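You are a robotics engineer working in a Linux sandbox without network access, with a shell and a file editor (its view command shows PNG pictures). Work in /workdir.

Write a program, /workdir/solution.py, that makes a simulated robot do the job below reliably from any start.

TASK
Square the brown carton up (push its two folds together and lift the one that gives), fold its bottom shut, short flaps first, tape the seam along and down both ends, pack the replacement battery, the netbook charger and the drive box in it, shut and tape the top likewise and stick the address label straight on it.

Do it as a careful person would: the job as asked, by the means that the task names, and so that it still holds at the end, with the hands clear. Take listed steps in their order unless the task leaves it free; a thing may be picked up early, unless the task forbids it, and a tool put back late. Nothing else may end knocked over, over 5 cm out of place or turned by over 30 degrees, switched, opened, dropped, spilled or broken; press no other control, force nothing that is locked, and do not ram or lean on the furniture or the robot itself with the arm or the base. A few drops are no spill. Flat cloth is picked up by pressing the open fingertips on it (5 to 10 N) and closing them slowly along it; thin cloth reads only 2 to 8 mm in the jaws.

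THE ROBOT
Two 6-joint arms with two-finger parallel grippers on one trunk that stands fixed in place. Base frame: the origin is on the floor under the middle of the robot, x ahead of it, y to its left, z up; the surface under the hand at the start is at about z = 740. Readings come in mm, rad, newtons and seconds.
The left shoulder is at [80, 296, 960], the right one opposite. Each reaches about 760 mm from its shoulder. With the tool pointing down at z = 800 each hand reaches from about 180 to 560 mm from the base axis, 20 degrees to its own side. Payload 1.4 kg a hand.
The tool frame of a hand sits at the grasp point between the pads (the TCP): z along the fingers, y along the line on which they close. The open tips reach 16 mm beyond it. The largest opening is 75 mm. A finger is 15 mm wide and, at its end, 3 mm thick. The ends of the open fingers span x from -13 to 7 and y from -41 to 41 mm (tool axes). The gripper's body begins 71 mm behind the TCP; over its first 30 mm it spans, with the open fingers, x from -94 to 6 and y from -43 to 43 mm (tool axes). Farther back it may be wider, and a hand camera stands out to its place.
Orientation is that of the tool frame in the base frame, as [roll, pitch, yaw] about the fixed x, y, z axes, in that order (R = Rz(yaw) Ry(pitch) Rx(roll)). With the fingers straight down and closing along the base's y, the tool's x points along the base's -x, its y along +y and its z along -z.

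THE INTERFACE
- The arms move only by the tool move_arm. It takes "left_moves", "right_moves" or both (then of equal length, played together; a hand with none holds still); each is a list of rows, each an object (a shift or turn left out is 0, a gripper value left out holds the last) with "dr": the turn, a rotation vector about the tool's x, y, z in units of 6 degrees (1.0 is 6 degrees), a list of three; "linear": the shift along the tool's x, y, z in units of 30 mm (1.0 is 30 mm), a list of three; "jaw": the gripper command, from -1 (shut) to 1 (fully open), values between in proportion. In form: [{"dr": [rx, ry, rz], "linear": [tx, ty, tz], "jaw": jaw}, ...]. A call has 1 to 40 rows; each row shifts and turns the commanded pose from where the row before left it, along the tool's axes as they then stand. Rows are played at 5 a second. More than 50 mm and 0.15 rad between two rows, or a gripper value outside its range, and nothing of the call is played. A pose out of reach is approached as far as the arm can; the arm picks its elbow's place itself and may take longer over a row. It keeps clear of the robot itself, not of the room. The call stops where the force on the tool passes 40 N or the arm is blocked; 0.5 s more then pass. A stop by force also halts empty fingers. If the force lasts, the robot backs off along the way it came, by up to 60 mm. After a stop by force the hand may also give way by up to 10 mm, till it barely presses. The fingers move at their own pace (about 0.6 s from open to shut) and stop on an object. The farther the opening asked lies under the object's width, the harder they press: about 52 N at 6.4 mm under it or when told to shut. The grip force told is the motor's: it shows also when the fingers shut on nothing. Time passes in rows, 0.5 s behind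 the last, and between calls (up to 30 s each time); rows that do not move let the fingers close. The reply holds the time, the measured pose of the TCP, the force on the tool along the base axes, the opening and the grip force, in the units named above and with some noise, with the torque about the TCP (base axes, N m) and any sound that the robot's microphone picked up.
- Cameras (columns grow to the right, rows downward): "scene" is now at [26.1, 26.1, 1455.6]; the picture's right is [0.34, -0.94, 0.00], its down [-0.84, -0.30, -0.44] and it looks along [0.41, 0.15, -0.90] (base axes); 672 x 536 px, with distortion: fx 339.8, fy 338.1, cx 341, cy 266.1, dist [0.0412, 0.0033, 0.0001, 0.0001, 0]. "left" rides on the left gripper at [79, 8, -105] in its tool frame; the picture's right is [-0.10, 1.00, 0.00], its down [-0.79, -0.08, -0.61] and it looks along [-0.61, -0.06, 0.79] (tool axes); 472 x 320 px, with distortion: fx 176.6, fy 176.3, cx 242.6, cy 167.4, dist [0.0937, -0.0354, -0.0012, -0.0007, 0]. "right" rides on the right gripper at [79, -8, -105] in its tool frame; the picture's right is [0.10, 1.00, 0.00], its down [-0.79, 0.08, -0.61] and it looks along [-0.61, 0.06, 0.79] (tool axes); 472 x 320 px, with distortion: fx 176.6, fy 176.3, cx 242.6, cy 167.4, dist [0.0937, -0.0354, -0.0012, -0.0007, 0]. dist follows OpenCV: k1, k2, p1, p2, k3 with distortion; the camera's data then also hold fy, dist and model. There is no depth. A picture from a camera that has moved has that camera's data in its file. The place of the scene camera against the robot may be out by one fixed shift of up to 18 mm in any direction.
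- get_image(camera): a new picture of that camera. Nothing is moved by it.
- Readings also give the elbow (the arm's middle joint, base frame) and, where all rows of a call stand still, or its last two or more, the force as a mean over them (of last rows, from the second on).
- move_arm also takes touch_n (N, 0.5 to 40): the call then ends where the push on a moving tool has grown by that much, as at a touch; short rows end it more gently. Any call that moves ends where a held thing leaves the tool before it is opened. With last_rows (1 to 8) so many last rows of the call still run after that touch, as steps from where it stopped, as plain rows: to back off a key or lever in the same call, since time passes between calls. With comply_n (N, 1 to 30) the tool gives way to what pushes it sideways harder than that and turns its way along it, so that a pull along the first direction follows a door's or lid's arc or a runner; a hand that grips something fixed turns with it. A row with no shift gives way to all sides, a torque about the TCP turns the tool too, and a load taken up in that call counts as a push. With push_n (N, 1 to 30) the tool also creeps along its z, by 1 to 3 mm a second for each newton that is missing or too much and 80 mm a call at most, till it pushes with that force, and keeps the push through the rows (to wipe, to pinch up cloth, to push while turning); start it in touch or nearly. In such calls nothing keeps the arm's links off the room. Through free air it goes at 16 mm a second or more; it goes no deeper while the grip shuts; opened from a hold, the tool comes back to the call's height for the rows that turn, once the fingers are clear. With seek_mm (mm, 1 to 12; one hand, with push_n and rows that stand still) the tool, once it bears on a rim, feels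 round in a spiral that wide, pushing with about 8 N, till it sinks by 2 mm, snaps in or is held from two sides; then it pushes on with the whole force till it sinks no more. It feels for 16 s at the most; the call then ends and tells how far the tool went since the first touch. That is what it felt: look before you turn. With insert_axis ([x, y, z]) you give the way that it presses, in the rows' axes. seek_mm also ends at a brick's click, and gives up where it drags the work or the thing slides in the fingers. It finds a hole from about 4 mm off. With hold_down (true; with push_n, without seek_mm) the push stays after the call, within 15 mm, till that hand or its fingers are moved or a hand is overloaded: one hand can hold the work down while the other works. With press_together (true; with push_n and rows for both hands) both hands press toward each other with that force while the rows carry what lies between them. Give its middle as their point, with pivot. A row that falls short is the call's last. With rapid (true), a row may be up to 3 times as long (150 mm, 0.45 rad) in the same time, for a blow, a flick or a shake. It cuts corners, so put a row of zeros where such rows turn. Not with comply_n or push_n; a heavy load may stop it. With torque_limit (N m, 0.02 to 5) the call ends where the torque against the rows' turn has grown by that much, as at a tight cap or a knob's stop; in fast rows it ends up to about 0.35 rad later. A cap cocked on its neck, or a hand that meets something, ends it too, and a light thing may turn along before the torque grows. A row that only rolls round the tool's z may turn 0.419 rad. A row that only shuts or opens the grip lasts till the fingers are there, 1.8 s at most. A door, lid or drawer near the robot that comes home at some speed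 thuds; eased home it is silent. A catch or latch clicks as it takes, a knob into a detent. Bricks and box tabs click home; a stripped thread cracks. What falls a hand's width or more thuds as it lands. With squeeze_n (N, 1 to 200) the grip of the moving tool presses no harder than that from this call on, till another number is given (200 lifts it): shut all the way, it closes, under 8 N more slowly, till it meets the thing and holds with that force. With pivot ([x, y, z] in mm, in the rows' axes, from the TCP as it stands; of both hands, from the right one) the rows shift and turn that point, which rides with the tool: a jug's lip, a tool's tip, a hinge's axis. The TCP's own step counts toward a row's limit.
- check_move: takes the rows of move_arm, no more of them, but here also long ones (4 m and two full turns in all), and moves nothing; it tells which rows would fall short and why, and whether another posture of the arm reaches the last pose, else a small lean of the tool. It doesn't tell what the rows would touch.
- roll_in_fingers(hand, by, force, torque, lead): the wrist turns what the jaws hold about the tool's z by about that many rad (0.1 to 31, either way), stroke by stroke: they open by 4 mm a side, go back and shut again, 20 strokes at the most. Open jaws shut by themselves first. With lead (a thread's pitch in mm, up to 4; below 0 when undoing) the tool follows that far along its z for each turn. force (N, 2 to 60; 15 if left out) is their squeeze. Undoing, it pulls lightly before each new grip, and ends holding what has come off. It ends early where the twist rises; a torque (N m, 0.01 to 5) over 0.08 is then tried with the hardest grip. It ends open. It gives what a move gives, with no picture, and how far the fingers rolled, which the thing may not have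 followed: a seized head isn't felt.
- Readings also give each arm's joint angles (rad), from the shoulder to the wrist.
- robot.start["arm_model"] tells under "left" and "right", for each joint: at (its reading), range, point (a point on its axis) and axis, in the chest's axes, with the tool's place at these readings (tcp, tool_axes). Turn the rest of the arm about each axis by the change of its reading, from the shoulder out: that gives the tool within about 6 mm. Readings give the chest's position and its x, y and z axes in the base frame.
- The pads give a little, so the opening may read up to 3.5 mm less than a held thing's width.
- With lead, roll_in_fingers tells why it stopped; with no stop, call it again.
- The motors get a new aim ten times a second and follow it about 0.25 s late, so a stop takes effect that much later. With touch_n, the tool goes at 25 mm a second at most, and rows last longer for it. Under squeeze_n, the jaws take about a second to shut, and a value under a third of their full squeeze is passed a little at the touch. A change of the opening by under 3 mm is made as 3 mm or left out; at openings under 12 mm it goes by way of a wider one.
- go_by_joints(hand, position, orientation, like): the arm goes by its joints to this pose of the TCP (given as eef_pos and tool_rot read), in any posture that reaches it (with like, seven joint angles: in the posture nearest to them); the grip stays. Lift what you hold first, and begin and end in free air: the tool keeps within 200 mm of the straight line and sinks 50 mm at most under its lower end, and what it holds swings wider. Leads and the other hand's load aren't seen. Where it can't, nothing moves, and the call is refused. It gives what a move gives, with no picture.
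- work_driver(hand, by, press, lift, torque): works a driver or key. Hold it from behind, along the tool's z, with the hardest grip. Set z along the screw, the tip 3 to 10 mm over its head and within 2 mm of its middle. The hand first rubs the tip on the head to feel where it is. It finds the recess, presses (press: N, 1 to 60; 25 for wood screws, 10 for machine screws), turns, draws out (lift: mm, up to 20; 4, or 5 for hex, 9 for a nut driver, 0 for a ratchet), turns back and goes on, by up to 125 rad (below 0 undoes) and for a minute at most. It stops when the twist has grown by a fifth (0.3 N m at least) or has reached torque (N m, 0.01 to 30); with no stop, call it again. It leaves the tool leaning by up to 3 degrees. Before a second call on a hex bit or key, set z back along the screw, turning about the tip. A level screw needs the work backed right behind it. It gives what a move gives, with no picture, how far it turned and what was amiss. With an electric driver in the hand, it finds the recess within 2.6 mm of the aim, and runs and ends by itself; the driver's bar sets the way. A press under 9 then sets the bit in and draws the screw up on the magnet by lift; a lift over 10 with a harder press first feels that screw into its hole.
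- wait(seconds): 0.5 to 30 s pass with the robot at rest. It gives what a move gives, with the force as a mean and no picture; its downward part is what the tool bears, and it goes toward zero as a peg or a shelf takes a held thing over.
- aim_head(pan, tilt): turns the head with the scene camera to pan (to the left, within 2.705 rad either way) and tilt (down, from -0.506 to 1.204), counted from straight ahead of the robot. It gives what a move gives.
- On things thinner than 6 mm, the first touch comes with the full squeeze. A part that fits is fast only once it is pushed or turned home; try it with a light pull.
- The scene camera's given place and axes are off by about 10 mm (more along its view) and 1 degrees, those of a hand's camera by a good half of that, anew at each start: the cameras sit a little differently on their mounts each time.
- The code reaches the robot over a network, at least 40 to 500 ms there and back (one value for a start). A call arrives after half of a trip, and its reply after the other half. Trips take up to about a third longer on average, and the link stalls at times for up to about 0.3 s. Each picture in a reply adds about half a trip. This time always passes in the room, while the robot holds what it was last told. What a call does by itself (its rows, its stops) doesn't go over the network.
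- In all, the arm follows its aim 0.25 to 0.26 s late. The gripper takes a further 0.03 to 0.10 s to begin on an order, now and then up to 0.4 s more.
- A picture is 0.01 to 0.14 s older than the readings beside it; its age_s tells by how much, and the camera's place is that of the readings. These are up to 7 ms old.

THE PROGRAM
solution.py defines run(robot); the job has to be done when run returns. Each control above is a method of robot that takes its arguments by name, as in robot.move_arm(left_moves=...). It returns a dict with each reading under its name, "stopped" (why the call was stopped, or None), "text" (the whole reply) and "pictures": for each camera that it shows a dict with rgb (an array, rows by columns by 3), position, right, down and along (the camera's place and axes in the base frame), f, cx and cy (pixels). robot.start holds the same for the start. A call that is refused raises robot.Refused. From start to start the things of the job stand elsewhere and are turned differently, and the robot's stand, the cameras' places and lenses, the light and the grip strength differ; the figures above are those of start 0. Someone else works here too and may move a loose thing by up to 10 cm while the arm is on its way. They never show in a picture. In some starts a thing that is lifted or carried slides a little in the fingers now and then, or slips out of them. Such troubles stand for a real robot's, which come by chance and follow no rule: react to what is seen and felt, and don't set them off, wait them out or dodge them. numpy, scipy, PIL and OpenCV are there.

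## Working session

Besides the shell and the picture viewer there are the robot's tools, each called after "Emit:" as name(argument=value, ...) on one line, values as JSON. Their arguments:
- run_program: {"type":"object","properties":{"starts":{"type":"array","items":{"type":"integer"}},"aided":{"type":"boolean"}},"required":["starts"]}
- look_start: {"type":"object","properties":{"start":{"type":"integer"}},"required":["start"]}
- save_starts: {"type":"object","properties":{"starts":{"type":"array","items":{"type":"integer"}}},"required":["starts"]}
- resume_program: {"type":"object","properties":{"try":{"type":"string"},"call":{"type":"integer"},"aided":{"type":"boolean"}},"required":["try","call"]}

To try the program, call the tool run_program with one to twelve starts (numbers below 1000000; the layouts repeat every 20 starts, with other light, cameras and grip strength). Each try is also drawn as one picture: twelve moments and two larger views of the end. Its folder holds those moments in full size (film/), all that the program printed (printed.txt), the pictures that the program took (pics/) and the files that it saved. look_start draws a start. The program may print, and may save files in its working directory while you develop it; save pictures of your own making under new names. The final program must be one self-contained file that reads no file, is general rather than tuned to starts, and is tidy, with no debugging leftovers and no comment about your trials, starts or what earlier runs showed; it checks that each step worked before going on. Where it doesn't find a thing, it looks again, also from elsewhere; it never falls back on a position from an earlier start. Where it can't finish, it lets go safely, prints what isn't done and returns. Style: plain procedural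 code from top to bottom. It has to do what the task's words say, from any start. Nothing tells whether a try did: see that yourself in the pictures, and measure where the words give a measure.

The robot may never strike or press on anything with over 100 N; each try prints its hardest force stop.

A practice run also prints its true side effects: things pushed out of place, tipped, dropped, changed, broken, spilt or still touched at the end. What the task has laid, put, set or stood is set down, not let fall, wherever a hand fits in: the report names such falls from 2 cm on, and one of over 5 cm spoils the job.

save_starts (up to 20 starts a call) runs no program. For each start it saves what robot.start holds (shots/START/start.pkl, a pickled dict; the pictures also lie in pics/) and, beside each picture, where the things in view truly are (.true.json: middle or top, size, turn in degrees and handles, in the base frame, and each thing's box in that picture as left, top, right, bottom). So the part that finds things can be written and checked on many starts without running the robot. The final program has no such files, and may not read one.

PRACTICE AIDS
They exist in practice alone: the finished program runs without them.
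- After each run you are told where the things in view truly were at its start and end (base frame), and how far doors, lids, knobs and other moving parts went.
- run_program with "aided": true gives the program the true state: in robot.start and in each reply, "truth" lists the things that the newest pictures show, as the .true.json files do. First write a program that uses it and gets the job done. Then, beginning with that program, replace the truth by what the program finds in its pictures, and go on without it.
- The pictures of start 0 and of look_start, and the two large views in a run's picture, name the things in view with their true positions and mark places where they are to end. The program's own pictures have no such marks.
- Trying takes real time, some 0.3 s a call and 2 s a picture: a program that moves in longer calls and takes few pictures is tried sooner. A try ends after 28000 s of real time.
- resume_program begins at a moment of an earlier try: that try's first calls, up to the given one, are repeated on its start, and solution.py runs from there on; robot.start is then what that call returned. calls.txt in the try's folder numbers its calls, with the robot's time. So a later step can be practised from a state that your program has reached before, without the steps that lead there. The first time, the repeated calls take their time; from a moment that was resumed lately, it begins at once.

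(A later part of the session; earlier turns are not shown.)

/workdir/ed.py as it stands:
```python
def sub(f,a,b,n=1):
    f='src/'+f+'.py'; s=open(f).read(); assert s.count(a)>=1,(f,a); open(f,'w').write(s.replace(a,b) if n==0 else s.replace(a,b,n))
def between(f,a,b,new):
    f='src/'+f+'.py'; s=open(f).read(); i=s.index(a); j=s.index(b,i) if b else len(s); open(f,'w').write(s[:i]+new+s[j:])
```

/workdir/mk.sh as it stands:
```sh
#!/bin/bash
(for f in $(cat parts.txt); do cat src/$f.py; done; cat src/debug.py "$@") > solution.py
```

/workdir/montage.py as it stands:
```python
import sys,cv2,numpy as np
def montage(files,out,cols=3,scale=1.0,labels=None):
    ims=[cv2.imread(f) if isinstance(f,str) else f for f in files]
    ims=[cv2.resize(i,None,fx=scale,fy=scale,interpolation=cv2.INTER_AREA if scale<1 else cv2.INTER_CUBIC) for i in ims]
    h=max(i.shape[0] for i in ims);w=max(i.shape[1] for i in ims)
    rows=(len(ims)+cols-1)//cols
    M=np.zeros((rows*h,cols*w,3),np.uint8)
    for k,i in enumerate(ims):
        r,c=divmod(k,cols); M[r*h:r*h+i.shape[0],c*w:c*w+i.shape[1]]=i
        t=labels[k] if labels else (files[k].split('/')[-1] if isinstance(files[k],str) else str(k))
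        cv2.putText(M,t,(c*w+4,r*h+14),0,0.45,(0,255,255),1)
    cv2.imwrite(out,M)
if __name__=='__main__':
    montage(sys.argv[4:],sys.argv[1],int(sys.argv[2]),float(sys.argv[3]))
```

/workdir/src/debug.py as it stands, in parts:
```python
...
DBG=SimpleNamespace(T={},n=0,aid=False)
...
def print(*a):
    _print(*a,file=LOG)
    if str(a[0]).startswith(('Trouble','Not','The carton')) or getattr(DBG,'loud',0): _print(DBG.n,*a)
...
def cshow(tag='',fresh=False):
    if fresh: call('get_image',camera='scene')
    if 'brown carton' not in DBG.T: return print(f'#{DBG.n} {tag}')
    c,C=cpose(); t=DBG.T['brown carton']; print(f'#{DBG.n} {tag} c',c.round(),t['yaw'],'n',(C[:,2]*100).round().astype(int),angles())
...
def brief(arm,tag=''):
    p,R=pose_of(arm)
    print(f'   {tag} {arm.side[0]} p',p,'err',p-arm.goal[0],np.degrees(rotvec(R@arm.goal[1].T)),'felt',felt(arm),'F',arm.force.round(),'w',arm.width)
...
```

```bash
cd /workdir && cat src/fold.py; for s in 41 48 49; do ls runs/090_start$s | tr '\n' ' ' | grep -o 'v2[2-9][0-9]_[a-z]*.png' | tr '\n' ' '; echo; done; for s in 40 42 43 44 45 46 47 50 51; do echo "## $s"; sed -n '/===== 4/,/===== 5/p' runs/090_start$s/log.txt | grep -v 'fit \(leaf\|gun\|drive\|charg\|batt\|feed\)' | cut -c1-150 | head -9; done
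```

```text
# ---------------------------------------------------------------- folding the flaps
# In the frame of the standing carton, x runs along the seam. Flaps 0 and 1 are the short ones, 2 and 3 the long ones.

SHANK = np.r_[2:6, 8:20]


def on_flap(rim, flap, angle):
    """Where the fingertips bear on a flap that is folded in by an angle."""
    hinge, inward, _ = hinges(rim)[flap]
    along, onward = flap_axes(inward, angle)
    return hinge + along * np.interp(angle, [0, 90, 135], [58, 50, 54] if flap < 2 else [56, 50, 50]) - onward * 4


def behind(rim, flap, angle, off=4):
    """Where the fingertips back the carton: low on a flap that still stands, else on the wall under it."""
    hinge, inward, _ = hinges(rim)[flap]
    return hinge - inward * off + (flap_axes(inward, angle)[0] * 16 if angle < 35 else -Z * 10)


def ranked_tools(arm, state, stages, best_way, R=tools((0, 15, 30, 45, 60, 72))):
    """Orientations for the fingers in the carton's frame, best first, their scores and the arm's balls.

    Each stage is the carton's parts and the place of the fingertips, which alone may touch it."""
    cost = 13 * size(R[:, :, 2] - unit(best_way))
    ease = np.full(len(R), 30.0)
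    for parts, point in stages:
        R, cost, ease = (a[ease > 0] for a in (R, cost, ease))
        pose = placed(state, tip_pose(point, R))
        gap = thing_gap(body(arm, joints_for(arm, *pose)[0], 0), SimpleNamespace(model=parts, state=state))
        ease = np.min([ease, ease_of(arm, pose, ("table",), NOBODY, 0, ITEMS + ("carton",)), 10 + 3 * gap[:, SHANK].min(1), gap[:, 20:].min(1)], axis=0)
    best = np.argsort(cost - ease)[:min(25, (ease > 0).sum())]
    poses = placed(state, tip_pose(np.array([point for _, point in stages]), R[best, None]))
    return R[best], (ease - cost)[best], body(arm, joints_for(arm, *poses)[0], 0)


def best_pair(left, right):
    """The score and the orientations of the best pair out of two rankings, with the arms clear of each other."""
    if not len(left[0]) or not len(right[0]):
        return -99, None
    gap = ball_gap(left[2][:, None], right[2])
    gap[..., :12] += 12
    score = (left[1][:, None] + right[1] + np.minimum(left[1][:, None], right[1])) / 3 + np.minimum(gap.min((2, 3)) - 45, 0)
    i, k = np.unravel_index(score.argmax(), score.shape)
    return score[i, k], (left[0][i], right[0][k])


def flaps_by_hand(state, flaps):
    """Two opposite flaps, the left hand's first."""
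    return sorted(flaps, key=lambda flap: -(frame_of(state)[1] @ hinges(0)[flap][0])[1])


def square_on(flap):
    """Orientations in which both open fingers meet a short flap alike."""
    inward = hinges(0)[flap][1]
    return np.array([tool_axes(inward * lean - Z, inward * camera_side) for lean in (0.6, 0.85) for camera_side in (1, -1)])


def folding_ease(states, rim):
    """How well the hands reach the short flaps square on, for each of the carton's states."""
    states = np.c_[states[:, :2], states[:, 2] % 180]
    return np.min([np.max([least_ease(arm, states, [tip_pose(on_flap(rim, flap, angle), R) for angle in (-20, 45, 148)], 40)
                           for R in square_on(flap)], axis=0) for arm, flap in zip(bot.arms.values(), (1, 0))], axis=0)


def short_flap_tools(state):
    """Until its bottom is taped the carton shears away from any push that is not square on."""
    rankings = []
    for arm, flap in zip(bot.arms.values(), flaps_by_hand(state, (0, 1))):
        stages = [(standing([state[3], max(a, 0), max(a, 0), 0, 0, 0]), on_flap(state[3], flap, a)) for a in (90, -20, 0, 45, 135)]
        rankings.append(ranked_tools(arm, state, stages, hinges(0)[flap][1] * 0.6 - Z, square_on(flap)))
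    return best_pair(*rankings)


def long_flap_tools(state):
    rankings = []
    for arm, flap in zip(bot.arms.values(), flaps_by_hand(state, (2, 3))):
        fold = [(standing([state[3], 90, 90, max(a, 0) * (flap == 2), max(a, 0) * (flap == 3), 0]), on_flap(state[3], flap, a)) for a in (-20, 0, 90)]
        anvil = [(standing([state[3], 90, 90, 0, 0, 0]), behind(state[3], flap, angle)) for angle in (50, 50, 0)]
        rankings.append(ranked_tools(arm, state, fold + anvil if arm.side == "left" else anvil + fold, hinges(0)[flap][1] - Z * 0.8))
    return best_pair(*rankings)


def folding_place(rim):
    """A place on the way from the work place to the robot's middle where the short flaps can be folded."""
    states = states_between(bot.work, vec(370, np.clip(bot.work[1], -60, 60), 90), 16)
    clear = room_for(states, balls_of([part(Z * 40, (113, 73, 40), CARD)]))[0]
    return states[np.argmax([min(short_flap_tools(np.r_[state, rim])[0], gap, 16) - k / 3 for k, (state, gap) in enumerate(zip(states, clear))])]


def drag(goal):
    """Pinch an upright long flap and slide the standing carton to a goal."""
    carton = things["carton"]
    side, camera_side, lean, shift = grid_of((1, -1), (1, -1), range(-40, 41, 10), (-60, 0, 60)).T
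    for _ in range(6):
        inset = 48 * np.sin(np.radians(carton.state[np.where(side > 0, 7, 6)]))
        grips = np.c_[shift, side * (71.5 - inset), 0 * side + carton.state[3] + 48], turn(Y, lean) @ tool_axes(-Z, X * camera_side[:, None])
        goal = facing(carton.state, goal)
        if apart(carton.state, goal) < 12:
            return
        states, options = states_between(carton.state, goal, 16), []
        for arm in bot.arms.values():
            ease = ease_of(arm, placed(states[:, None], raised(grips, 42)), (), NOBODY, 36, ITEMS + ("carton",))
            ease[0] = np.min([ease_of(arm, placed(carton.state, raised(grips, z)), ("carton",), NOBODY, 36) for z in (0, 55)], axis=0)
            ease = np.minimum.accumulate(ease)
            score = (ease > 3).sum(0) * 10 + ease[-1].clip(0, 12) - np.abs(lean) / 20 - np.abs(shift) / 30
            options.append((score.max(), arm, score.argmax(), states[(ease[:, score.argmax()] > 3).sum() - 1]))
        score, arm, k, end = max(options, key=lambda option: option[0])
        print('drag',carton.state[:3],end,arm.side,side[k],camera_side[k],lean[k],shift[k],round(score),len(states))
        if score < 15:
            break
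        grip = grips[0][k], grips[1][k]
        clear(swept(carton.state, end, (113, 73, 30)))
        park(other(arm))
        arm.jaw = 36
        reach(arm, placed(carton.state, raised(grip, 55)))
        if not still_there("carton"):
            continue
        go(arm, *placed(carton.state, grip), step=8)
        settle(arm)
        set_jaw(arm, 0, squeeze_n=30)
        if 0.5 < arm.width < 8:
            follow((arm, [placed(state, raised(grip, 2)) for state in states_between(carton.state, end)]))
            settle(arm)
            carton.state[:3] = end
        cshow('dragged',DBG.aid); brief(arm)
        set_jaw(arm, 36)
        go(arm, *raised(arm.goal, 55), step=10)
        locate("carton")
    raise Trouble("the carton could not be slid to its place")


def tip_path(state, R, points):
    return [placed(state, tip_pose(point, R)) for point in points]


def flap_move(arm, state, flap, R, last, angle):
    """The move that takes a flap on from one angle to the next, with the push that it is felt to need."""
    inward = frame_of(state)[1] @ hinges(0)[flap][1]
    before, after = np.interp([last, angle], *(([0, 45], [0, 5.6]) if flap < 2 else ([0, 18, 30], [0, 8.5, 7.5])))
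    push = turn(np.cross(Z, inward), angle - last) @ (0.75 * felt(arm) + 0.25 * before * flap_axes(inward, last)[1])
    along, onward = flap_axes(inward, angle)
    push = push + (after - before) * onward - along * (push @ along) / 2
    return arm, tip_path(state, R, [on_flap(state[3], flap, a) for a in np.linspace(last, angle, 4)[1:]]), push * min(1, 14 / size(push))


def lag(arm):
    return size(pose_of(arm)[0] - arm.goal[0])


def come_to_flaps(choose, flaps, jaw):
    """Bring the fingers before two opposite flaps. Tells the arm, its flap and its orientation for each."""
    carton = things["carton"]
    for _ in range(4):
        score, pair = choose(carton.state)
        if score < 4 or flaps != (0, 1):
            drag(folding_place(carton.state[3]) if flaps == (0, 1) else bot.work)
            score, pair = choose(carton.state)
        print('tools',round(score),*[x for R in pair for x in ((R[:,2]*10).round(),(R[:,0]*10).round())])
        hands = list(zip(bot.arms.values(), flaps_by_hand(carton.state, flaps), pair))
        for arm, flap, R in hands:
            arm.jaw = jaw
            travel(arm, placed(carton.state, tip_pose(on_flap(carton.state[3], flap, -28), R)))
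        settle(*bot.arms.values())
        if still_there("carton"):
            return hands
    raise Trouble("the carton does not stay in its place")


def leave_flaps(hands):
    follow(*[(arm, line(arm.goal, raised(backed(arm.goal, 55), 25))) for arm, _, _ in hands], learn=False)


def fold_short_flaps():
    """Fold both short flaps far in at once, or down on what is packed, so that they spring back to level."""
    hands = come_to_flaps(short_flap_tools, (0, 1), 40)
    state = things["carton"].state

    def sweep(angles):
        follow(*[(arm, tip_path(state, R, [on_flap(state[3], flap, a) for a in angles(flap)]), np.zeros(3)) for arm, flap, R in hands],
               learn=False, rest=0)

    sweep(lambda flap: np.linspace(-22, 0, 5))
    reached, going = np.zeros(2), hands
    angles = list(range(0, 141, 10)) + [148, 148]
    for last, angle in zip(angles, angles[1:]):
        if not going or follow(*[flap_move(arm, state, flap, R, last, angle) for arm, flap, R in going], learn=False):
            break
        for arm, flap, _ in going:
            reached[flap] = angle - max(lag(arm) - 4, 0)
        if angle in (140,148): cshow('sh%d'%angle,DBG.aid); print('    ',reached,*[x for a,_,_ in hands for x in (felt(a),(pose_of(a)[0]-a.goal[0]).round())])
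        going = [hand for hand in going if lag(hand[0]) < (25 if angle < 125 else 11)]
        if len(going) < 2 and angle < 125:
            break
    call("wait", seconds=1)
    state[4:6] = np.clip(0.654 * (reached - 11), 0, 90)
    sweep(lambda flap: np.linspace(reached[flap] - 8, max(reached[flap] - 90, -20), 9))
    leave_flaps(hands)
    cshow('off',DBG.aid)
    return min(reached) > 128


def crease(hand, backer, far):
    """Fold a long flap to an angle, with the other hand behind the carton."""
    (arm, flap, R), (anvil, opposite, anvil_R), state = hand, backer, things["carton"].state
    angles = [a for a in (0, 5, 10, 15, 21, 27, 34, 44, 55, 65, 75, 85, 92, 92) if min(state[4 + flap], 40) - 6 < a <= far]
    before, at = tip_path(state, R, [on_flap(state[3], flap, angles[0] + a) for a in (-25, 0)])
    slope = np.tan(np.radians(state[4 + opposite] + 8)) if state[4 + opposite] < 35 else 0.1
    near, backing = tip_path(state, anvil_R, [behind(state[3], opposite, state[4 + opposite], off) for off in (20, 4)])
    inward = frame_of(state)[1] @ hinges(0)[flap][1]
    follow((arm, line(arm.goal, before, 10)), (anvil, line(anvil.goal, near, 10)))
    settle(arm, anvil)
    follow((arm, line(before, at, 6)), (anvil, line(near, backing, 6)))
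    for last, angle in zip(angles, angles[1:]):
        move = flap_move(arm, state, flap, R, last, angle)
        went = not follow(move, (anvil, [backing], -(inward + Z * slope) * max(move[2] @ inward, 0)), learn=False) and lag(arm) < 24
        if angle in(15,34,55): cshow('lg%d'%angle,DBG.aid); print('    ',*[x for a in (arm,anvil) for x in (felt(a),(pose_of(a)[0]-a.goal[0]).round())])
        if not went:
            break
    if went and far > 90:
        call("wait", seconds=2)
    state[4 + flap] = went * np.interp(far, [34, 92], [16, 53])
    path = tip_path(state, R, [on_flap(state[3], flap, a) for a in np.linspace(angle, state[4 + flap] - 20, 7)[1:]])
    follow((arm, path, np.zeros(3)), (anvil, [backing] * 4 + line(backing, near, 8), np.zeros(3)), learn=False)
    cshow('off',DBG.aid)


def fold_long_flaps():
    """Crease the long flaps so that they stay half shut.

    A push on a stiff flap tips the empty carton unless it is backed as high up, so there the first flap is only broken
    until the second is done. A flap that catches on the edge of a short one is free once the other has pressed that down."""
    first, second = sorted(come_to_flaps(long_flap_tools, (2, 3), 0), key=lambda hand: hand[1])
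    state = things["carton"].state
    for hand, backer, far in ((first, second, 34 if state[3] > 120 else 92), (second, first, 92), (first, second, 92)):
        if state[4 + hand[1]] < far * 0.45:
            crease(hand, backer, far)
    leave_flaps((first, second))
    return min(state[6:8]) > 41
v220_scene.png v228_scene.png v246_scene.png v254_scene.png v283_scene.png v287_scene.png v295_scene.png v297_scene.png 
v222_scene.png v246_scene.png v249_scene.png v257_scene.png v279_scene.png v286_scene.png 
v225_scene.png v250_scene.png v253_scene.png v260_scene.png v282_scene.png v290_scene.png 
## 40
===== 4 fold the bottom's short flaps t 559.9
tools 26 [ 5.  0. -9.] [-9.  0. -5.] [-5. -0. -9.] [ 9.  0. -5.]
   fit carton scene 0.63 0.63 0.62 [399.7 112.8 -89.7 161.    0.1  -0.8   0.7 -10.5   4.3]
#238 sh140 c [401. 112. 856.] -90.0 n [   0    0 -100] bbf:-6 lw:90
     [139.5 137.7] [ 0.3  2.6 -3.9] [2. 4. 1.] [ 0.6 -2.3 -1.8] [-3. -4. -4.]
#240 sh148 c [402. 112. 856.] -90.0 n [   0    0 -100] bbf:-6 lw:90
     [144.8 148. ] [ 0.7  3.1 -5.6] [ 4. -2.  6.] [ 0.9 -2.9 -2.3] [-1.  3.  2.]
#242 sh148 c [402. 112. 856.] -90.0 n [   0    0 -100] bbf:-6 lw:90
     [144.9 148. ] [ 1.1  3.5 -6.6] [ 4. -2.  6.] [ 0.8 -3.4 -2.7] [-1.  2.  2.]
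## 42
===== 4 fold the bottom's short flaps t 443.3
   fit carton scene 0.62 0.62 0.61 [380.9 -70.  -93.5 161.   -0.3   1.    0.3  -2.8   8.4]
tools 30 [ 5.  0. -9.] [-9.  0. -5.] [-5. -0. -9.] [ 9.  0. -5.]
#215 sh140 c [384. -76. 856.] -93.0 n [   0    0 -100] lw:88
     [140.  139.7] [ 0.7  2.  -3.5] [-1.  3. -0.] [ 0.4 -2.6 -3.3] [-2. -4. -1.]
#217 sh148 c [384. -76. 856.] -93.0 n [   0    0 -100] lw:88
     [146.3 147.6] [ 0.9  2.6 -4.3] [ 1. -3.  5.] [ 1.  -2.8 -5. ] [-1.  2.  4.]
#219 sh148 c [384. -76. 856.] -93.0 n [   0    0 -100] lw:88
     [147.1 147.8] [ 1.   3.2 -4.4] [ 0. -3.  4.] [ 1.4 -3.  -5.9] [-0.  1.  4.]
## 43
===== 4 fold the bottom's short flaps t 443.7
   fit carton scene 0.64 0.65 [ 344.  -132.3  -89.4  161.     0.3   -1.4    3.9  -15.     8. ]
tools 25 [ 5.  0. -9.] [-9.  0. -5.] [-5. -0. -9.] [ 9.  0. -5.]
#206 sh140 c [ 344. -128.  856.] -89.0 n [   0    0 -100] bbf:-5 lw:88
     [139.6 140. ] [ 0.4  2.5 -3.5] [-2.  3. -2.] [-0.1 -3.2 -2.8] [-1. -2. -1.]
#208 sh148 c [ 344. -128.  856.] -89.0 n [   0    0 -100] bbf:-5 lw:88
     [147.1 146.8] [ 0.8  3.  -4.2] [-1. -3.  4.] [ 0.5 -3.5 -4.9] [-1.  3.  4.]
#210 sh148 c [ 346. -129.  856.] -89.0 n [   0    0 -100] bbf:-5 lw:88
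     [147.9 146.8] [ 0.9  3.4 -4.4] [-0. -2.  3.] [ 0.9 -3.9 -6.1] [-1.  3.  4.]
## 44
===== 4 fold the bottom's short flaps t 465.0
tools 20 [ 5.  0. -9.] [-9.  0. -5.] [-5. -0. -9.] [ 9.  0. -5.]
#243 sh140 c [360. -46. 856.] -72.0 n [   0    0 -100] bbf:-5 lw:88
     [140. 140.] [-0.9  2.4 -0.9] [-1.  2. -2.] [ 1.2 -3.4 -2.7] [-1. -2. -2.]
#245 sh148 c [360. -46. 856.] -72.0 n [   0    0 -100] bbf:-5 lw:88
     [146.7 148. ] [-0.7  3.2 -2.2] [ 1. -4.  3.] [ 1.5 -3.3 -3.3] [-2.  1.  2.]
#247 sh148 c [360. -46. 856.] -72.0 n [   0    0 -100] bbf:-5 lw:88
     [147.8 148. ] [-0.7  3.8 -3. ] [ 1. -3.  3.] [ 1.8 -3.3 -3.6] [-2.  0.  1.]
#251 off c [360. -46. 856.] -72.0 n [   0    0 -100] bbf:-5 lw:88
## 45
===== 4 fold the bottom's short flaps t 507.2
   fit carton scene 0.60 0.60 0.60 [313.6 -94.6 -72.6 161.   -1.   -0.6   2.2 -11.2   8.1]
tools 18 [ 5.  0. -9.] [-9.  0. -5.] [-5. -0. -9.] [ 9.  0. -5.]
   fit carton scene 0.56 0.56 0.56 [312.5 -93.4 -73.  161.    1.3  -1.1   2.8 -11.6   8. ]
#231 sh140 c [315. -92. 856.] -69.0 n [   0    0 -100] bbf:-5 lw:87
     [140. 140.] [ 0.2  1.7 -4.2] [-1.  0.  2.] [ 0.7 -3.1 -3.1] [ 0. -0.  1.]
#233 sh148 c [316. -91. 856.] -69.0 n [   0    0 -100] bbf:-5 lw:87
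     [143.  147.6] [ 0.  2. -6.] [ 3. -5.  7.] [ 1.2 -3.5 -4.3] [0. 3. 3.]
#235 sh148 c [316. -91. 856.] -69.0 n [   0    0 -100] bbf:-5 lw:87
## 46
===== 4 fold the bottom's short flaps t 628.9
tools 23 [ 5.  0. -9.] [-9.  0. -5.] [-5. -0. -9.] [ 9.  0. -5.]
#285 sh140 c [374. -33. 856.] -73.0 n [   0    0 -100] bbf:-5 lw:87
     [139.6 140. ] [ 0.2  1.9 -4. ] [-3.  3.  0.] [ 1.1 -2.7 -2.8] [-1. -2. -1.]
#287 sh148 c [376. -32. 856.] -73.0 n [   0    0 -100] bbf:-5 lw:87
     [146.8 147.6] [ 0.3  2.5 -5.2] [ 1. -2.  5.] [ 1.7 -2.9 -3.8] [-1.  3.  3.]
#289 sh148 c [376. -32. 856.] -73.0 n [   0    0 -100] bbf:-5 lw:87
     [147.3 147.6] [ 0.3  3.2 -5.5] [ 0. -2.  4.] [ 2.1 -3.2 -4.5] [-1.  3.  3.]
#293 off c [376. -32. 856.] -73.0 n [   0    0 -100] bbf:-5 lw:87
## 47
===== 4 fold the bottom's short flaps t 523.7
   fit carton scene 0.63 0.63 0.63 [361.1 -48.8 -74.9 161.    4.4  -0.7   4.4  -5.6   6.4]
tools 21 [ 5.  0. -9.] [-9.  0. -5.] [-5. -0. -9.] [ 9.  0. -5.]
#241 sh140 c [364. -44. 856.] -73.0 n [   0    0 -100] bbf:-3 lw:87
     [140.  139.5] [-0.2  1.7 -3.8] [-3.  1.  0.] [ 0.7 -2.6 -2.7] [ 1. -4. -1.]
#243 sh148 c [364. -44. 856.] -73.0 n [   0    0 -100] bbf:-3 lw:87
     [144.5 148. ] [-0.   2.6 -5. ] [-0. -5.  6.] [ 1.2 -3.  -4.1] [1. 1. 4.]
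#245 sh148 c [364. -44. 856.] -73.0 n [   0    0 -100] bbf:-3 lw:87
     [145.4 148. ] [ 0.2  3.2 -5.5] [-1. -4.  5.] [ 1.6 -3.4 -5. ] [1. 1. 4.]
## 50
===== 4 fold the bottom's short flaps t 531.5
   fit carton scene 0.62 0.62 0.64 [315.5 135.5 -89.4 161.   -3.    2.2   5.3 -11.4   1.6]
tools 25 [ 5.  0. -9.] [-9.  0. -5.] [-5. -0. -9.] [ 9.  0. -5.]
   fit carton scene 0.59 0.59 0.59 [315.  135.  -89.3 161.   -1.8   2.7   5.1 -11.5   2. ]
#248 sh140 c [323. 136. 856.] -89.0 n [   0    0 -100] bbf:-6 lw:89
     [140.  138.3] [ 0.3  3.  -4.3] [-1.  3.  0.] [ 0.1 -2.7 -1.5] [-2. -4. -4.]
#250 sh148 c [324. 136. 856.] -89.0 n [   0    0 -100] bbf:-6 lw:89
     [146. 148.] [ 1.   3.5 -7. ] [ 0. -3.  5.] [ 0.5 -3.2 -2.5] [-1.  2.  2.]
#252 sh148 c [324. 136. 856.] -89.0 n [   0    0 -100] bbf:-6 lw:89
## 51
===== 4 fold the bottom's short flaps t 526.2
tools 23 [ 5.  0. -9.] [-9.  0. -5.] [-5. -0. -9.] [ 9.  0. -5.]
#271 sh140 c [ 426. -126.  856.] -88.0 n [   0    0 -100] bbf:-5 lw:87
     [140.  139.4] [ 0.9  2.2 -2.8] [-3.  3. -0.] [ 0.3 -3.3 -1. ] [-3. -2. -4.]
#273 sh148 c [ 426. -126.  856.] -88.0 n [   0    0 -100] bbf:-5 lw:87
     [145.4 147.9] [ 1.4  3.2 -3.7] [-2. -4.  5.] [ 0.7 -3.7 -2.1] [-2.  3.  1.]
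#275 sh148 c [ 426. -126.  856.] -88.0 n [   0    0 -100] bbf:-5 lw:87
     [146.3 147.9] [ 1.7  4.1 -4. ] [-2. -4.  4.] [ 1.  -4.  -2.8] [-2.  3.  1.]
#279 off c [ 427. -126.  856.] -88.0 n [   0    0 -100] bbf:-5 lw:87
```

```bash
cd /workdir && for s in 41:228:243 48:257:275 49:260:278; do IFS=: read a b c <<< "$s"; echo "### $a"; python tr.py 090_start$a $b $c 2>&1 | cut -c1-200 | head -20; done; cat tr.py | head -30; python montage.py tmp/m.png 3 0.9 runs/090_start41/v228_scene.png runs/090_start48/v257_scene.png runs/090_start49/v260_scene.png
```

```text
### 41
v228_scene [(' carton', [325.0, 150.0, 856.0], -91.0, 90)]
### 48
v257_scene [(' carton', [285.0, 105.0, 856.0], -107.0, 90)]
### 49
v260_scene [(' carton', [302.0, -48.0, 856.0], -77.0, 90)]
import pickle,sys,glob
run,a,b=sys.argv[1],int(sys.argv[2]),int(sys.argv[3]); names=sys.argv[4:] or ['brown carton']
for f in sorted(glob.glob(f'runs/{run}/v*.pkl'),key=lambda f:int(f.split('/v')[-1].split('_')[0])):
    n=int(f.split('/v')[-1].split('_')[0])
    if a<=n<=b:
        d=pickle.load(open(f,'rb')); print(f.split('/')[-1][:-4],[(t['name'][-7:],t['centre'],t.get('yaw'),t.get('tilt')) for t in d['truth'] or [] if t['name'] in names or t['name'].split()[-1] in names])
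```

View /workdir/tmp/m.png

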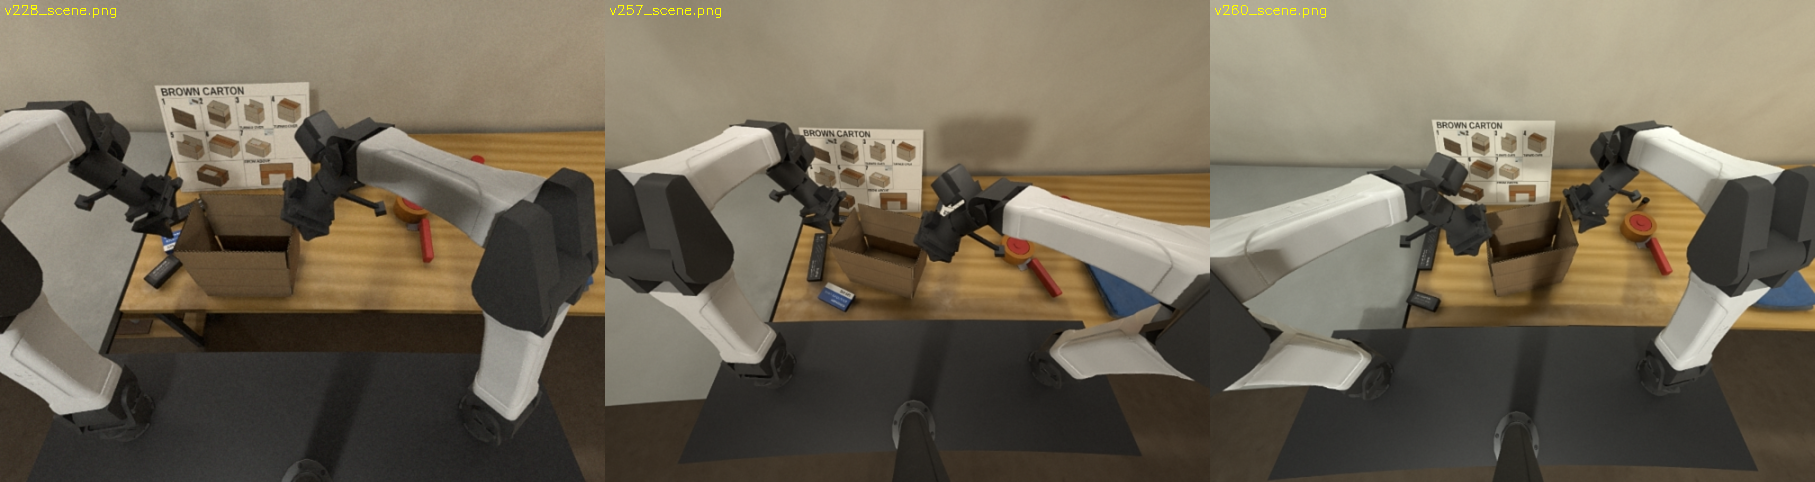

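```bash
cd /workdir && for s in 40 41 42 43 44 45 46 47 48 49 50 51; do echo $s $(sed -n '/===== 3/,/===== 4/p' runs/090_start$s/log.txt | grep 'done c' | cut -c1-90); done; cat > tmp/e.py <<'EOF'
from ed import *
sub('fold',"        if angle in (140,148): cshow(","        if angle in (10,20,30,40,140,148): cshow(")
sub('fold',"    reached, going = np.zeros(2), hands\n","    reached, going = np.zeros(2), hands; print('state',state); cshow('swept',DBG.aid); [brief(a) for a,_,_ in hands]\n")
EOF
PYTHONPATH=. python tmp/e.py; cat exp/k4.py; ./mk.sh exp/k4.py
```

```text
40 #214 done c [402. 112. 856.] -90.0 n [ 0 0 -100] bbf:-6 lw:85
41 #218 done c [396. 141. 856.] -91.0 n [ 0 0 -100] bbf:-3 lw:83
42 #191 done c [384. -76. 856.] -94.0 n [ 0 0 -100] ftf:3 lw:83
43 #181 done c [ 344. -130. 856.] -89.0 n [ 0 0 -100] bbf:-5 lw:83
44 #218 done c [360. -49. 856.] -73.0 n [ 0 0 -100] bbf:-5 lw:83
45 #203 done c [308. -96. 856.] -74.0 n [ 0 0 -100] bbf:-5 lw:84
46 #260 done c [372. -34. 856.] -75.0 n [ 0 0 -100] bbf:-5 lw:81
47 #215 done c [363. -48. 856.] -75.0 n [ 0 0 -100] bbf:-3 lw:83
48 #247 done c [352. 80. 856.] -107.0 n [ 0 0 -100] bbf:-6 lw:85
49 #251 done c [373. -38. 856.] -77.0 n [ 0 0 -100] bbf:-7 lw:85
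50 #223 done c [322. 140. 856.] -89.0 n [ 0 0 -100] bbf:-6 lw:86
51 #247 done c [ 425. -131. 856.] -89.0 n [ 0 0 -100] bbf:-5 lw:83
def run(robot): auto(robot,1)
```

Emit:
resume_program(try="090_start48", call=247, aided=true)

```text
start 48: the program ran to its end; ended at 705 s after 115 calls; force stops 0; side effects: none; picture: runs/091_start48/film.png
truly, at the start (base frame, mm): brown carton middle [313.0, -17.0, 742.0], turned -113.0 degrees; replacement battery middle [404.0, 261.0, 749.0], turned 4.0 degrees; brown carton inside top [277.0, -1.0, 813.0], turned -113.0 degrees; netbook charger middle [545.0, 170.0, 754.0], turned 39.0 degrees; drive box middle [316.0, 173.0, 751.0], turned -10.0 degrees; address label middle [574.0, -155.0, 815.0], turned -109.0 degrees; brown carton back wall middle [258.0, -145.0, 751.0], turned to 178.0 degrees (shut 90.0, open 0.0); brown carton back top flap middle [332.0, -178.0, 751.0], turned to 0.0 degrees (shut 90.0, open 0.0); brown carton front top flap middle [388.0, -49.0, 742.0], turned to 0.0 degrees (shut 90.0, open 0.0); brown carton back bottom flap middle [183.0, -113.0, 751.0], turned to 0.0 degrees (shut 90.0, open 0.0); brown carton left wall middle [329.0, 20.0, 748.0], turned to 2.0 degrees (shut 90.0, open 0.0); brown carton left top flap middle [400.0, -11.0, 748.0], turned to 0.0 degrees (shut 90.0, open 0.0); brown carton front bottom flap middle [239.0, 15.0, 742.0], turned to 0.0 degrees (shut 90.0, open 0.0); brown carton left bottom flap middle [258.0, 51.0, 748.0], turned to 0.0 degrees (shut 90.0, open 0.0); red tape gun middle [395.0, -389.0, 769.0], turned 19.0 degrees; label feeder middle [599.0, -163.0, 777.0], turned -109.0 degrees
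truly, at the end (base frame, mm): brown carton middle [329.0, -171.0, 840.0], turned -29.0 degrees; replacement battery middle [408.0, 329.0, 749.0], turned 5.0 degrees; brown carton inside top [403.0, -166.0, 804.0], turned -29.0 degrees; netbook charger middle [558.0, 258.0, 754.0], turned 84.0 degrees; drive box middle [243.0, 249.0, 751.0], turned 57.0 degrees; address label middle [574.0, -155.0, 815.0], turned -109.0 degrees; folded blue t-shirt middle [313.0, -680.0, 771.0], turned -89.0 degrees; brown carton right top flap middle [403.0, -300.0, 936.0], turned to 0.1 degrees (shut 90.0, open 0.0); folded grey t-shirt middle [305.0, -688.0, 750.0], turned -91.0 degrees
truly, parts that move: brown carton back wall turns from 90 (shut) to 0 (open) degrees: 178 at the start, 45 to 178 on the way, 119.9 at the end; brown carton back top flap turns from 90 (shut) to 0 (open) degrees: 0 at the start, -1.7 to 0 on the way, -0.6 at the end; brown carton front top flap turns from 90 (shut) to 0 (open) degrees: 0 at the start, -2.3 to 4.1 on the way, -0.1 at the end; brown carton back bottom flap turns from 90 (shut) to 0 (open) degrees: 0 at the start, -13.2 to 0 on the way, -7.5 at the end; brown carton left wall turns from 90 (shut) to 0 (open) degrees: 2 at the start, 2 to 135 on the way, 60.1 at the end; brown carton left top flap turns from 90 (shut) to 0 (open) degrees: 0 at the start, 0 to 2.8 on the way, 1 at the end; brown carton front bottom flap turns from 90 (shut) to 0 (open) degrees: 0 at the start, -8.6 to 0.4 on the way, -1.1 at the end; brown carton left bottom flap turns from 90 (shut) to 0 (open) degrees: 0 at the start, 0 to 9.2 on the way, 1.3 at the end
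276 Trouble: a short flap did not go down
317 Trouble: a short flap did not go down
358 Trouble: a short flap did not go down
362 Not done 4 fold the bottom's short flaps
```

```bash
cd /workdir && head -34 runs/091_start48/log.txt | cut -c1-170; ls runs/091_start48/pics | head -20
```

```text
resuming 090_start48/ck_4 0.0005547020113776391
===== 4 fold the bottom's short flaps t 502.8
   fit charger scene 0.50 [561.5 258.7  85.5]
   fit charger scene 0.50 0.50 0.50 [561.4 258.6  85.9]
tools 20 [ 5.  0. -9.] [-9.  0. -5.] [-5. -0. -9.] [ 9.  0. -5.]
state [ 360.2   81.8 -105.8  161.    -2.     0.7    0.1   -7.9    3. ]
#258 swept c [352.  80. 856.] -107.0 n [   0    0 -100] bbf:-6 lbf:3 lw:85 rbf:3
    l p [394.9 203.4 967.4] err [ 1.   2.5 -1.4] [0.1 0.2 0.9] felt [-0.1 -0.1  0.3] F [7. 2. 2.] w 38.9
    r p [325.4 -42.  968. ] err [-1.1 -4.8 -0.7] [-0.4  0.1 -0.7] felt [-0.1  0.5 -0.4] F [-4. -6. -2.] w 39.4
#260 sh10 c [356.  82. 856.] -83.0 n [   0    0 -100] bbf:-6 lbf:6 lw:65 rbf:5
     [10. 10.] [-0.7 -0.9  0.9] [ 0.  1. -2.] [ 0.   1.5 -0. ] [ 2.  0. -1.]
#262 sh20 c [350.  82. 856.] -77.0 n [   0    0 -100] bbf:-6 lbf:6 lw:54 rbf:7
     [20. 20.] [-0.7 -2.   0.2] [-2.  2. -2.] [-0.1  2.7 -1.1] [ 3. -2.  1.]
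#264 sh30 c [350.  84. 856.] -75.0 n [   0    0 -100] bbf:-10 fbf:-4 lbf:8 lw:44 rbf:11
     [29.2 27.3] [-0.5 -3.2 -2. ] [-4.  3.  0.] [ 0.2  3.7 -3.3] [5. 1. 4.]
#266 sh40 c [368.  70. 856.] -63.0 n [   0    0 -100] bbf:-11 fbf:-2 lbf:5 lw:33 rbf:4
     [36.1 35.5] [-0.1 -2.5 -3.5] [-4. -7.  2.] [-0.4  2.6 -2.2] [ 4.  7. -0.]
#276 off c [315. -68. 904.] -61.0 n [-31 -63 -71] bbf:-7 fbf:-6 lw:76 rbf:4
Trouble: a short flap did not go down
   fit carton scene 0.09 0.12 0.08 [331.1  54.  -92.6 161.   57.9  42.6 -10.3  -2.9   2.1]
   fit charger scene 0.70 [561.3 259.9  83.8]
tools 20 [ 5.  0. -9.] [-9.  0. -5.] [-5. -0. -9.] [ 9.  0. -5.]
   fit carton scene 0.21 0.19 0.08 [369.2  68.6 -95.2 161.   56.5  37.4   3.9  -0.1   2.1]
state [ 360.2   81.8 -105.8  161.    57.6   43.     0.1   -7.9    3. ]
#290 swept c [ 392. -206.  839.] -29.0 n [-48 -88   0] bbf:-7 lw:60
    l p [396.  199.6 967.7] err [ 2.1 -1.3 -1.1] [0.1 0.4 0.8] felt [0.  0.2 0.6] F [7. 1. 0.] w 38.9
    r p [326.6 -37.8 970.2] err [ 0.1 -0.6  1.5] [ 0.2 -0.2 -0. ] felt [ 0.1  0.1 -0.7] F [-4. -4. -4.] w 39.4
#292 sh10 c [ 392. -206.  839.] -29.0 n [-48 -88   0] bbf:-7 lw:60
     [9.9 6.4] [ 0.  -0.1  0.3] [-0. -4.  0.] [ 0.2  0.6 -0.8] [3. 6. 4.]
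#294 sh20 c [ 392. -206.  839.] -29.0 n [-48 -88   0] bbf:-7 lw:60
     [20.  13.8] [-0.2 -0.4  0.7] [-2. -3. -2.] [ 0.3  0.5 -0.8] [5. 8. 4.]
#296 sh30 c [ 392. -206.  839.] -29.0 n [-48 -88   0] bbf:-7 lw:60
     [28.7 27. ] [-0.2 -0.7  0.4] [-2. -5. -1.] [ 0.1  0.4 -0.8] [4. 5. 2.]
#298 sh40 c [ 392. -206.  839.] -29.0 n [-48 -88   0] bbf:-7 lw:60
285_scene.json
285_scene.png
287_scene.json
287_scene.png
294_scene.json
294_scene.png
296_scene.json
296_scene.png
298_scene.json
298_scene.png
300_scene.json
300_scene.png
302_scene.json
302_scene.png
304_scene.json
304_scene.png
314_scene.json
314_scene.png
319_scene.json
319_scene.png
```

```bash
cd /workdir; echo "#### 42"; sed -n '/===== 5/,/===== 6/p' runs/090_start42/log.txt | grep -v 'fit \(leaf\|gun\|drive\|charg\|batt\|feed\)'| cut -c1-170 | head -50; echo "#### 40";  sed -n '/===== 12/,/===== 13/p' runs/090_start40/log.txt | grep -v 'fit \(leaf\|gun\|drive\|charg\|batt\|feed\)'| cut -c1-170 | head -50
```

```text
#### 42
===== 5 fold the bottom's long flaps t 498.4
drag [379.5 -67.5 -92.2] [440.   0. -25.] left -1.0 -1.0 -30.0 0.0 120 11
   fit carton scene 0.63 0.63 0.63 [379.7 -67.7 -92.1 161.   86.   84.9   1.8  -5.8   1.8]
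#246 dragged c [ 366. -146.  888.] -39.0 n [-51 -38 -77] bbf:13 fbf:-14 lw:92 rtf:2
    l p [ 377.7 -163.7  998.4] err [ -32.7 -100.2   47.4] [-23.6   3.   -8.7] felt [-4.  -8.7 -4.3] F [-9.  3. 19.] w 3.0
   fit carton scene 0.17 0.15 0.25 0.22 [353.8 -54.   -6.7 161.   86.2  85.3   1.5  -6.7   5.2]
Trouble: the carton is not to be seen
   fit carton scene 0.19 0.16 0.23 [352.3 -59.3 -13.3 161.   86.9  85.3  -2.7  -2.7  -0. ]
tools 26 [ 4. -6. -7.] [-9. -5. -0.] [ 0.  7. -7.] [ 9. -4. -4.]
   fit carton scene 0.17 0.18 0.26 [355.5 -51.7  -8.  161.   85.9  82.8  -1.3 -15.6   3.8]
#272 lg15 c [368. -38. 814.] -15.0 n [-27 -96   0] bbf:12 fbf:-60 lbf:87 lw:90 rbf:86
     [ 0.4  0.5 -0.6] [ 6. 12. 10.] [-0.3 -2.5 -0.5] [-8. -8.  5.]
#276 lg34 c [368. -38. 814.] -15.0 n [-27 -96   0] bbf:12 fbf:-60 lbf:87 lw:90 rbf:86
     [-0.4 -0.5 -0.3] [2. 3. 2.] [ 0.6 -0.5 -0.3] [-4. -4.  3.]
#278 off c [368. -38. 814.] -15.0 n [-27 -96   0] bbf:12 fbf:-60 lbf:87 lw:90 rbf:86
#285 lg15 c [368. -38. 814.] -15.0 n [-27 -96   0] bbf:12 fbf:-60 lbf:87 lw:90 rbf:86
     [ 0.2 -0.5  0. ] [-12. -10.  -1.] [ 1.1  1.8 -1.3] [0. 5. 3.]
#289 lg34 c [368. -38. 814.] -15.0 n [-27 -96   0] bbf:12 fbf:-60 lbf:87 lw:90 rbf:86
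     [ 0.2 -0.  -0.1] [-3. -3. -3.] [ 0.6  0.2 -0.6] [0. 3. 2.]
#292 lg55 c [368. -38. 814.] -15.0 n [-27 -96   0] bbf:12 fbf:-60 lbf:87 lw:90 rbf:86
     [ 0.2 -0.6 -0.7] [-4. -1. -4.] [ 0.8  0.3 -0.7] [-0.  3.  2.]
#300 off c [368. -38. 814.] -15.0 n [-27 -96   0] bbf:12 fbf:-60 lbf:87 lw:90 rbf:86
#307 lg34 c [368. -38. 814.] -15.0 n [-27 -96   0] bbf:12 fbf:-60 lbf:87 lw:90 rbf:86
     [ 0.2  0.1 -0.3] [ 1.  2. -0.] [ 0.2 -0.3 -0.2] [-5. -5.  2.]
#310 lg55 c [368. -38. 814.] -15.0 n [-27 -96   0] bbf:12 fbf:-60 lbf:87 lw:90 rbf:86
     [-0.  -0.1 -0.3] [-2.  1. -4.] [ 0.2 -0.4 -0.5] [-4. -4.  3.]
#318 off c [368. -38. 814.] -15.0 n [-27 -96   0] bbf:12 fbf:-60 lbf:87 lw:90 rbf:86
#320 done c [368. -38. 814.] -15.0 n [-27 -96   0] bbf:12 fbf:-60 lbf:87 lw:90 rbf:86
== checkpoint 6 call 320
===== 6 lay the tape gun ready t 679.5
#### 40
===== 12 fold the top's long flaps t 1865.1
drag [399.9  81.3 257.4] [440.  80. 345.] left -1.0 -1.0 -10.0 0.0 122 11
#752 dragged c [442.  82. 788.] 166.0 n [  0   0 100] btf:-3 ltf:88 lw:87 rtf:83
    l p [421.2  12.6 883.4] err [-0.6  0.7 -0.6] [0.  0.2 0.1] felt [-0.   0.  -0.1] F [ 2. -1. -2.] w 2.8
   fit carton scene 0.63 0.63 0.63 0.63 [439.1  82.3 346.4  94.   81.6  85.2  -1.4  -3.   -1.8]
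tools 26 [-0. -5. -9.] [-0. -9.  5.] [ 0.  7. -7.] [ 9. -4. -4.]
#771 lg15 c [442.  78. 787.] 165.0 n [  0   0 100] ftf:23 ltf:88 lw:87 rtf:83
     [ 0.9  6.  -2. ] [4. 6. 8.] [-1.6 -7.  -0.1] [-2.  1. -2.]
#775 lg34 c [442.  78. 787.] 165.0 n [  0   0 100] ftf:36 ltf:88 lw:87 rtf:83
     [ 0.5  3.6 -3.6] [3. 6. 7.] [-0.9 -4.  -0.2] [-0. -2.  1.]
#778 lg55 c [442.  78. 787.] 165.0 n [  0   0 100] ftf:53 ltf:88 lw:87 rtf:85
     [ 0.6  2.6 -5.6] [4. 7. 9.] [-0.6 -2.9 -0.2] [-1. -1.  0.]
#786 off c [441.  76. 787.] 164.0 n [  0   0 100] ftf:51 ltf:88 lw:87 rtf:84
#794 lg15 c [442.  77. 787.] 164.0 n [  0   0 100] btf:10 ftf:51 ltf:88 lw:87 rtf:85
     [-2.2 -7.  -1.7] [ 0.  2. -2.] [ 2.   8.5 -1.1] [-1. -5. -4.]
  [795] STOP stopped in row 4 (right hand): the arm was blocked; the commanded pose is now the measured one
#797 off c [442.  78. 787.] 164.0 n [  0   0 100] ftf:51 ltf:88 lw:87 rtf:85
Trouble: a long flap did not go down
tools 26 [ 4. -6. -7.] [-6. -7.  4.] [ 0.  7. -7.] [ 9. -4. -4.]
#818 lg15 c [442.  78. 787.] 164.0 n [  0   0 100] btf:16 ftf:51 ltf:88 lw:87 rtf:85
     [-1.6 -8.  -2.9] [0. 1. 2.] [ 2.2  7.7 -0.9] [-1. -1. -0.]
#822 lg34 c [442.  78. 787.] 164.0 n [  0   0 100] btf:37 ftf:51 ltf:88 lw:88 rtf:87
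     [-1.1 -5.4 -4.1] [-1. -2.  1.] [1.2 5.4 0. ] [-1. -1. -2.]
#825 lg55 c [442.  78. 787.] 164.0 n [  0   0 100] btf:54 ftf:51 ltf:88 lw:88 rtf:88
     [ 0.2 -4.8 -6.1] [-2. -2.  2.] [ 1.5  4.5 -0.9] [ 0. -1.  0.]
#833 off c [442.  78. 787.] 164.0 n [  0   0 100] btf:52 ftf:51 ltf:88 lw:88 rtf:88
#835 done c [442.  78. 787.] 164.0 n [  0   0 100] btf:52 ftf:51 ltf:88 lw:88 rtf:88
== checkpoint 13 call 835
===== 13 tape the top t 2104.8
```

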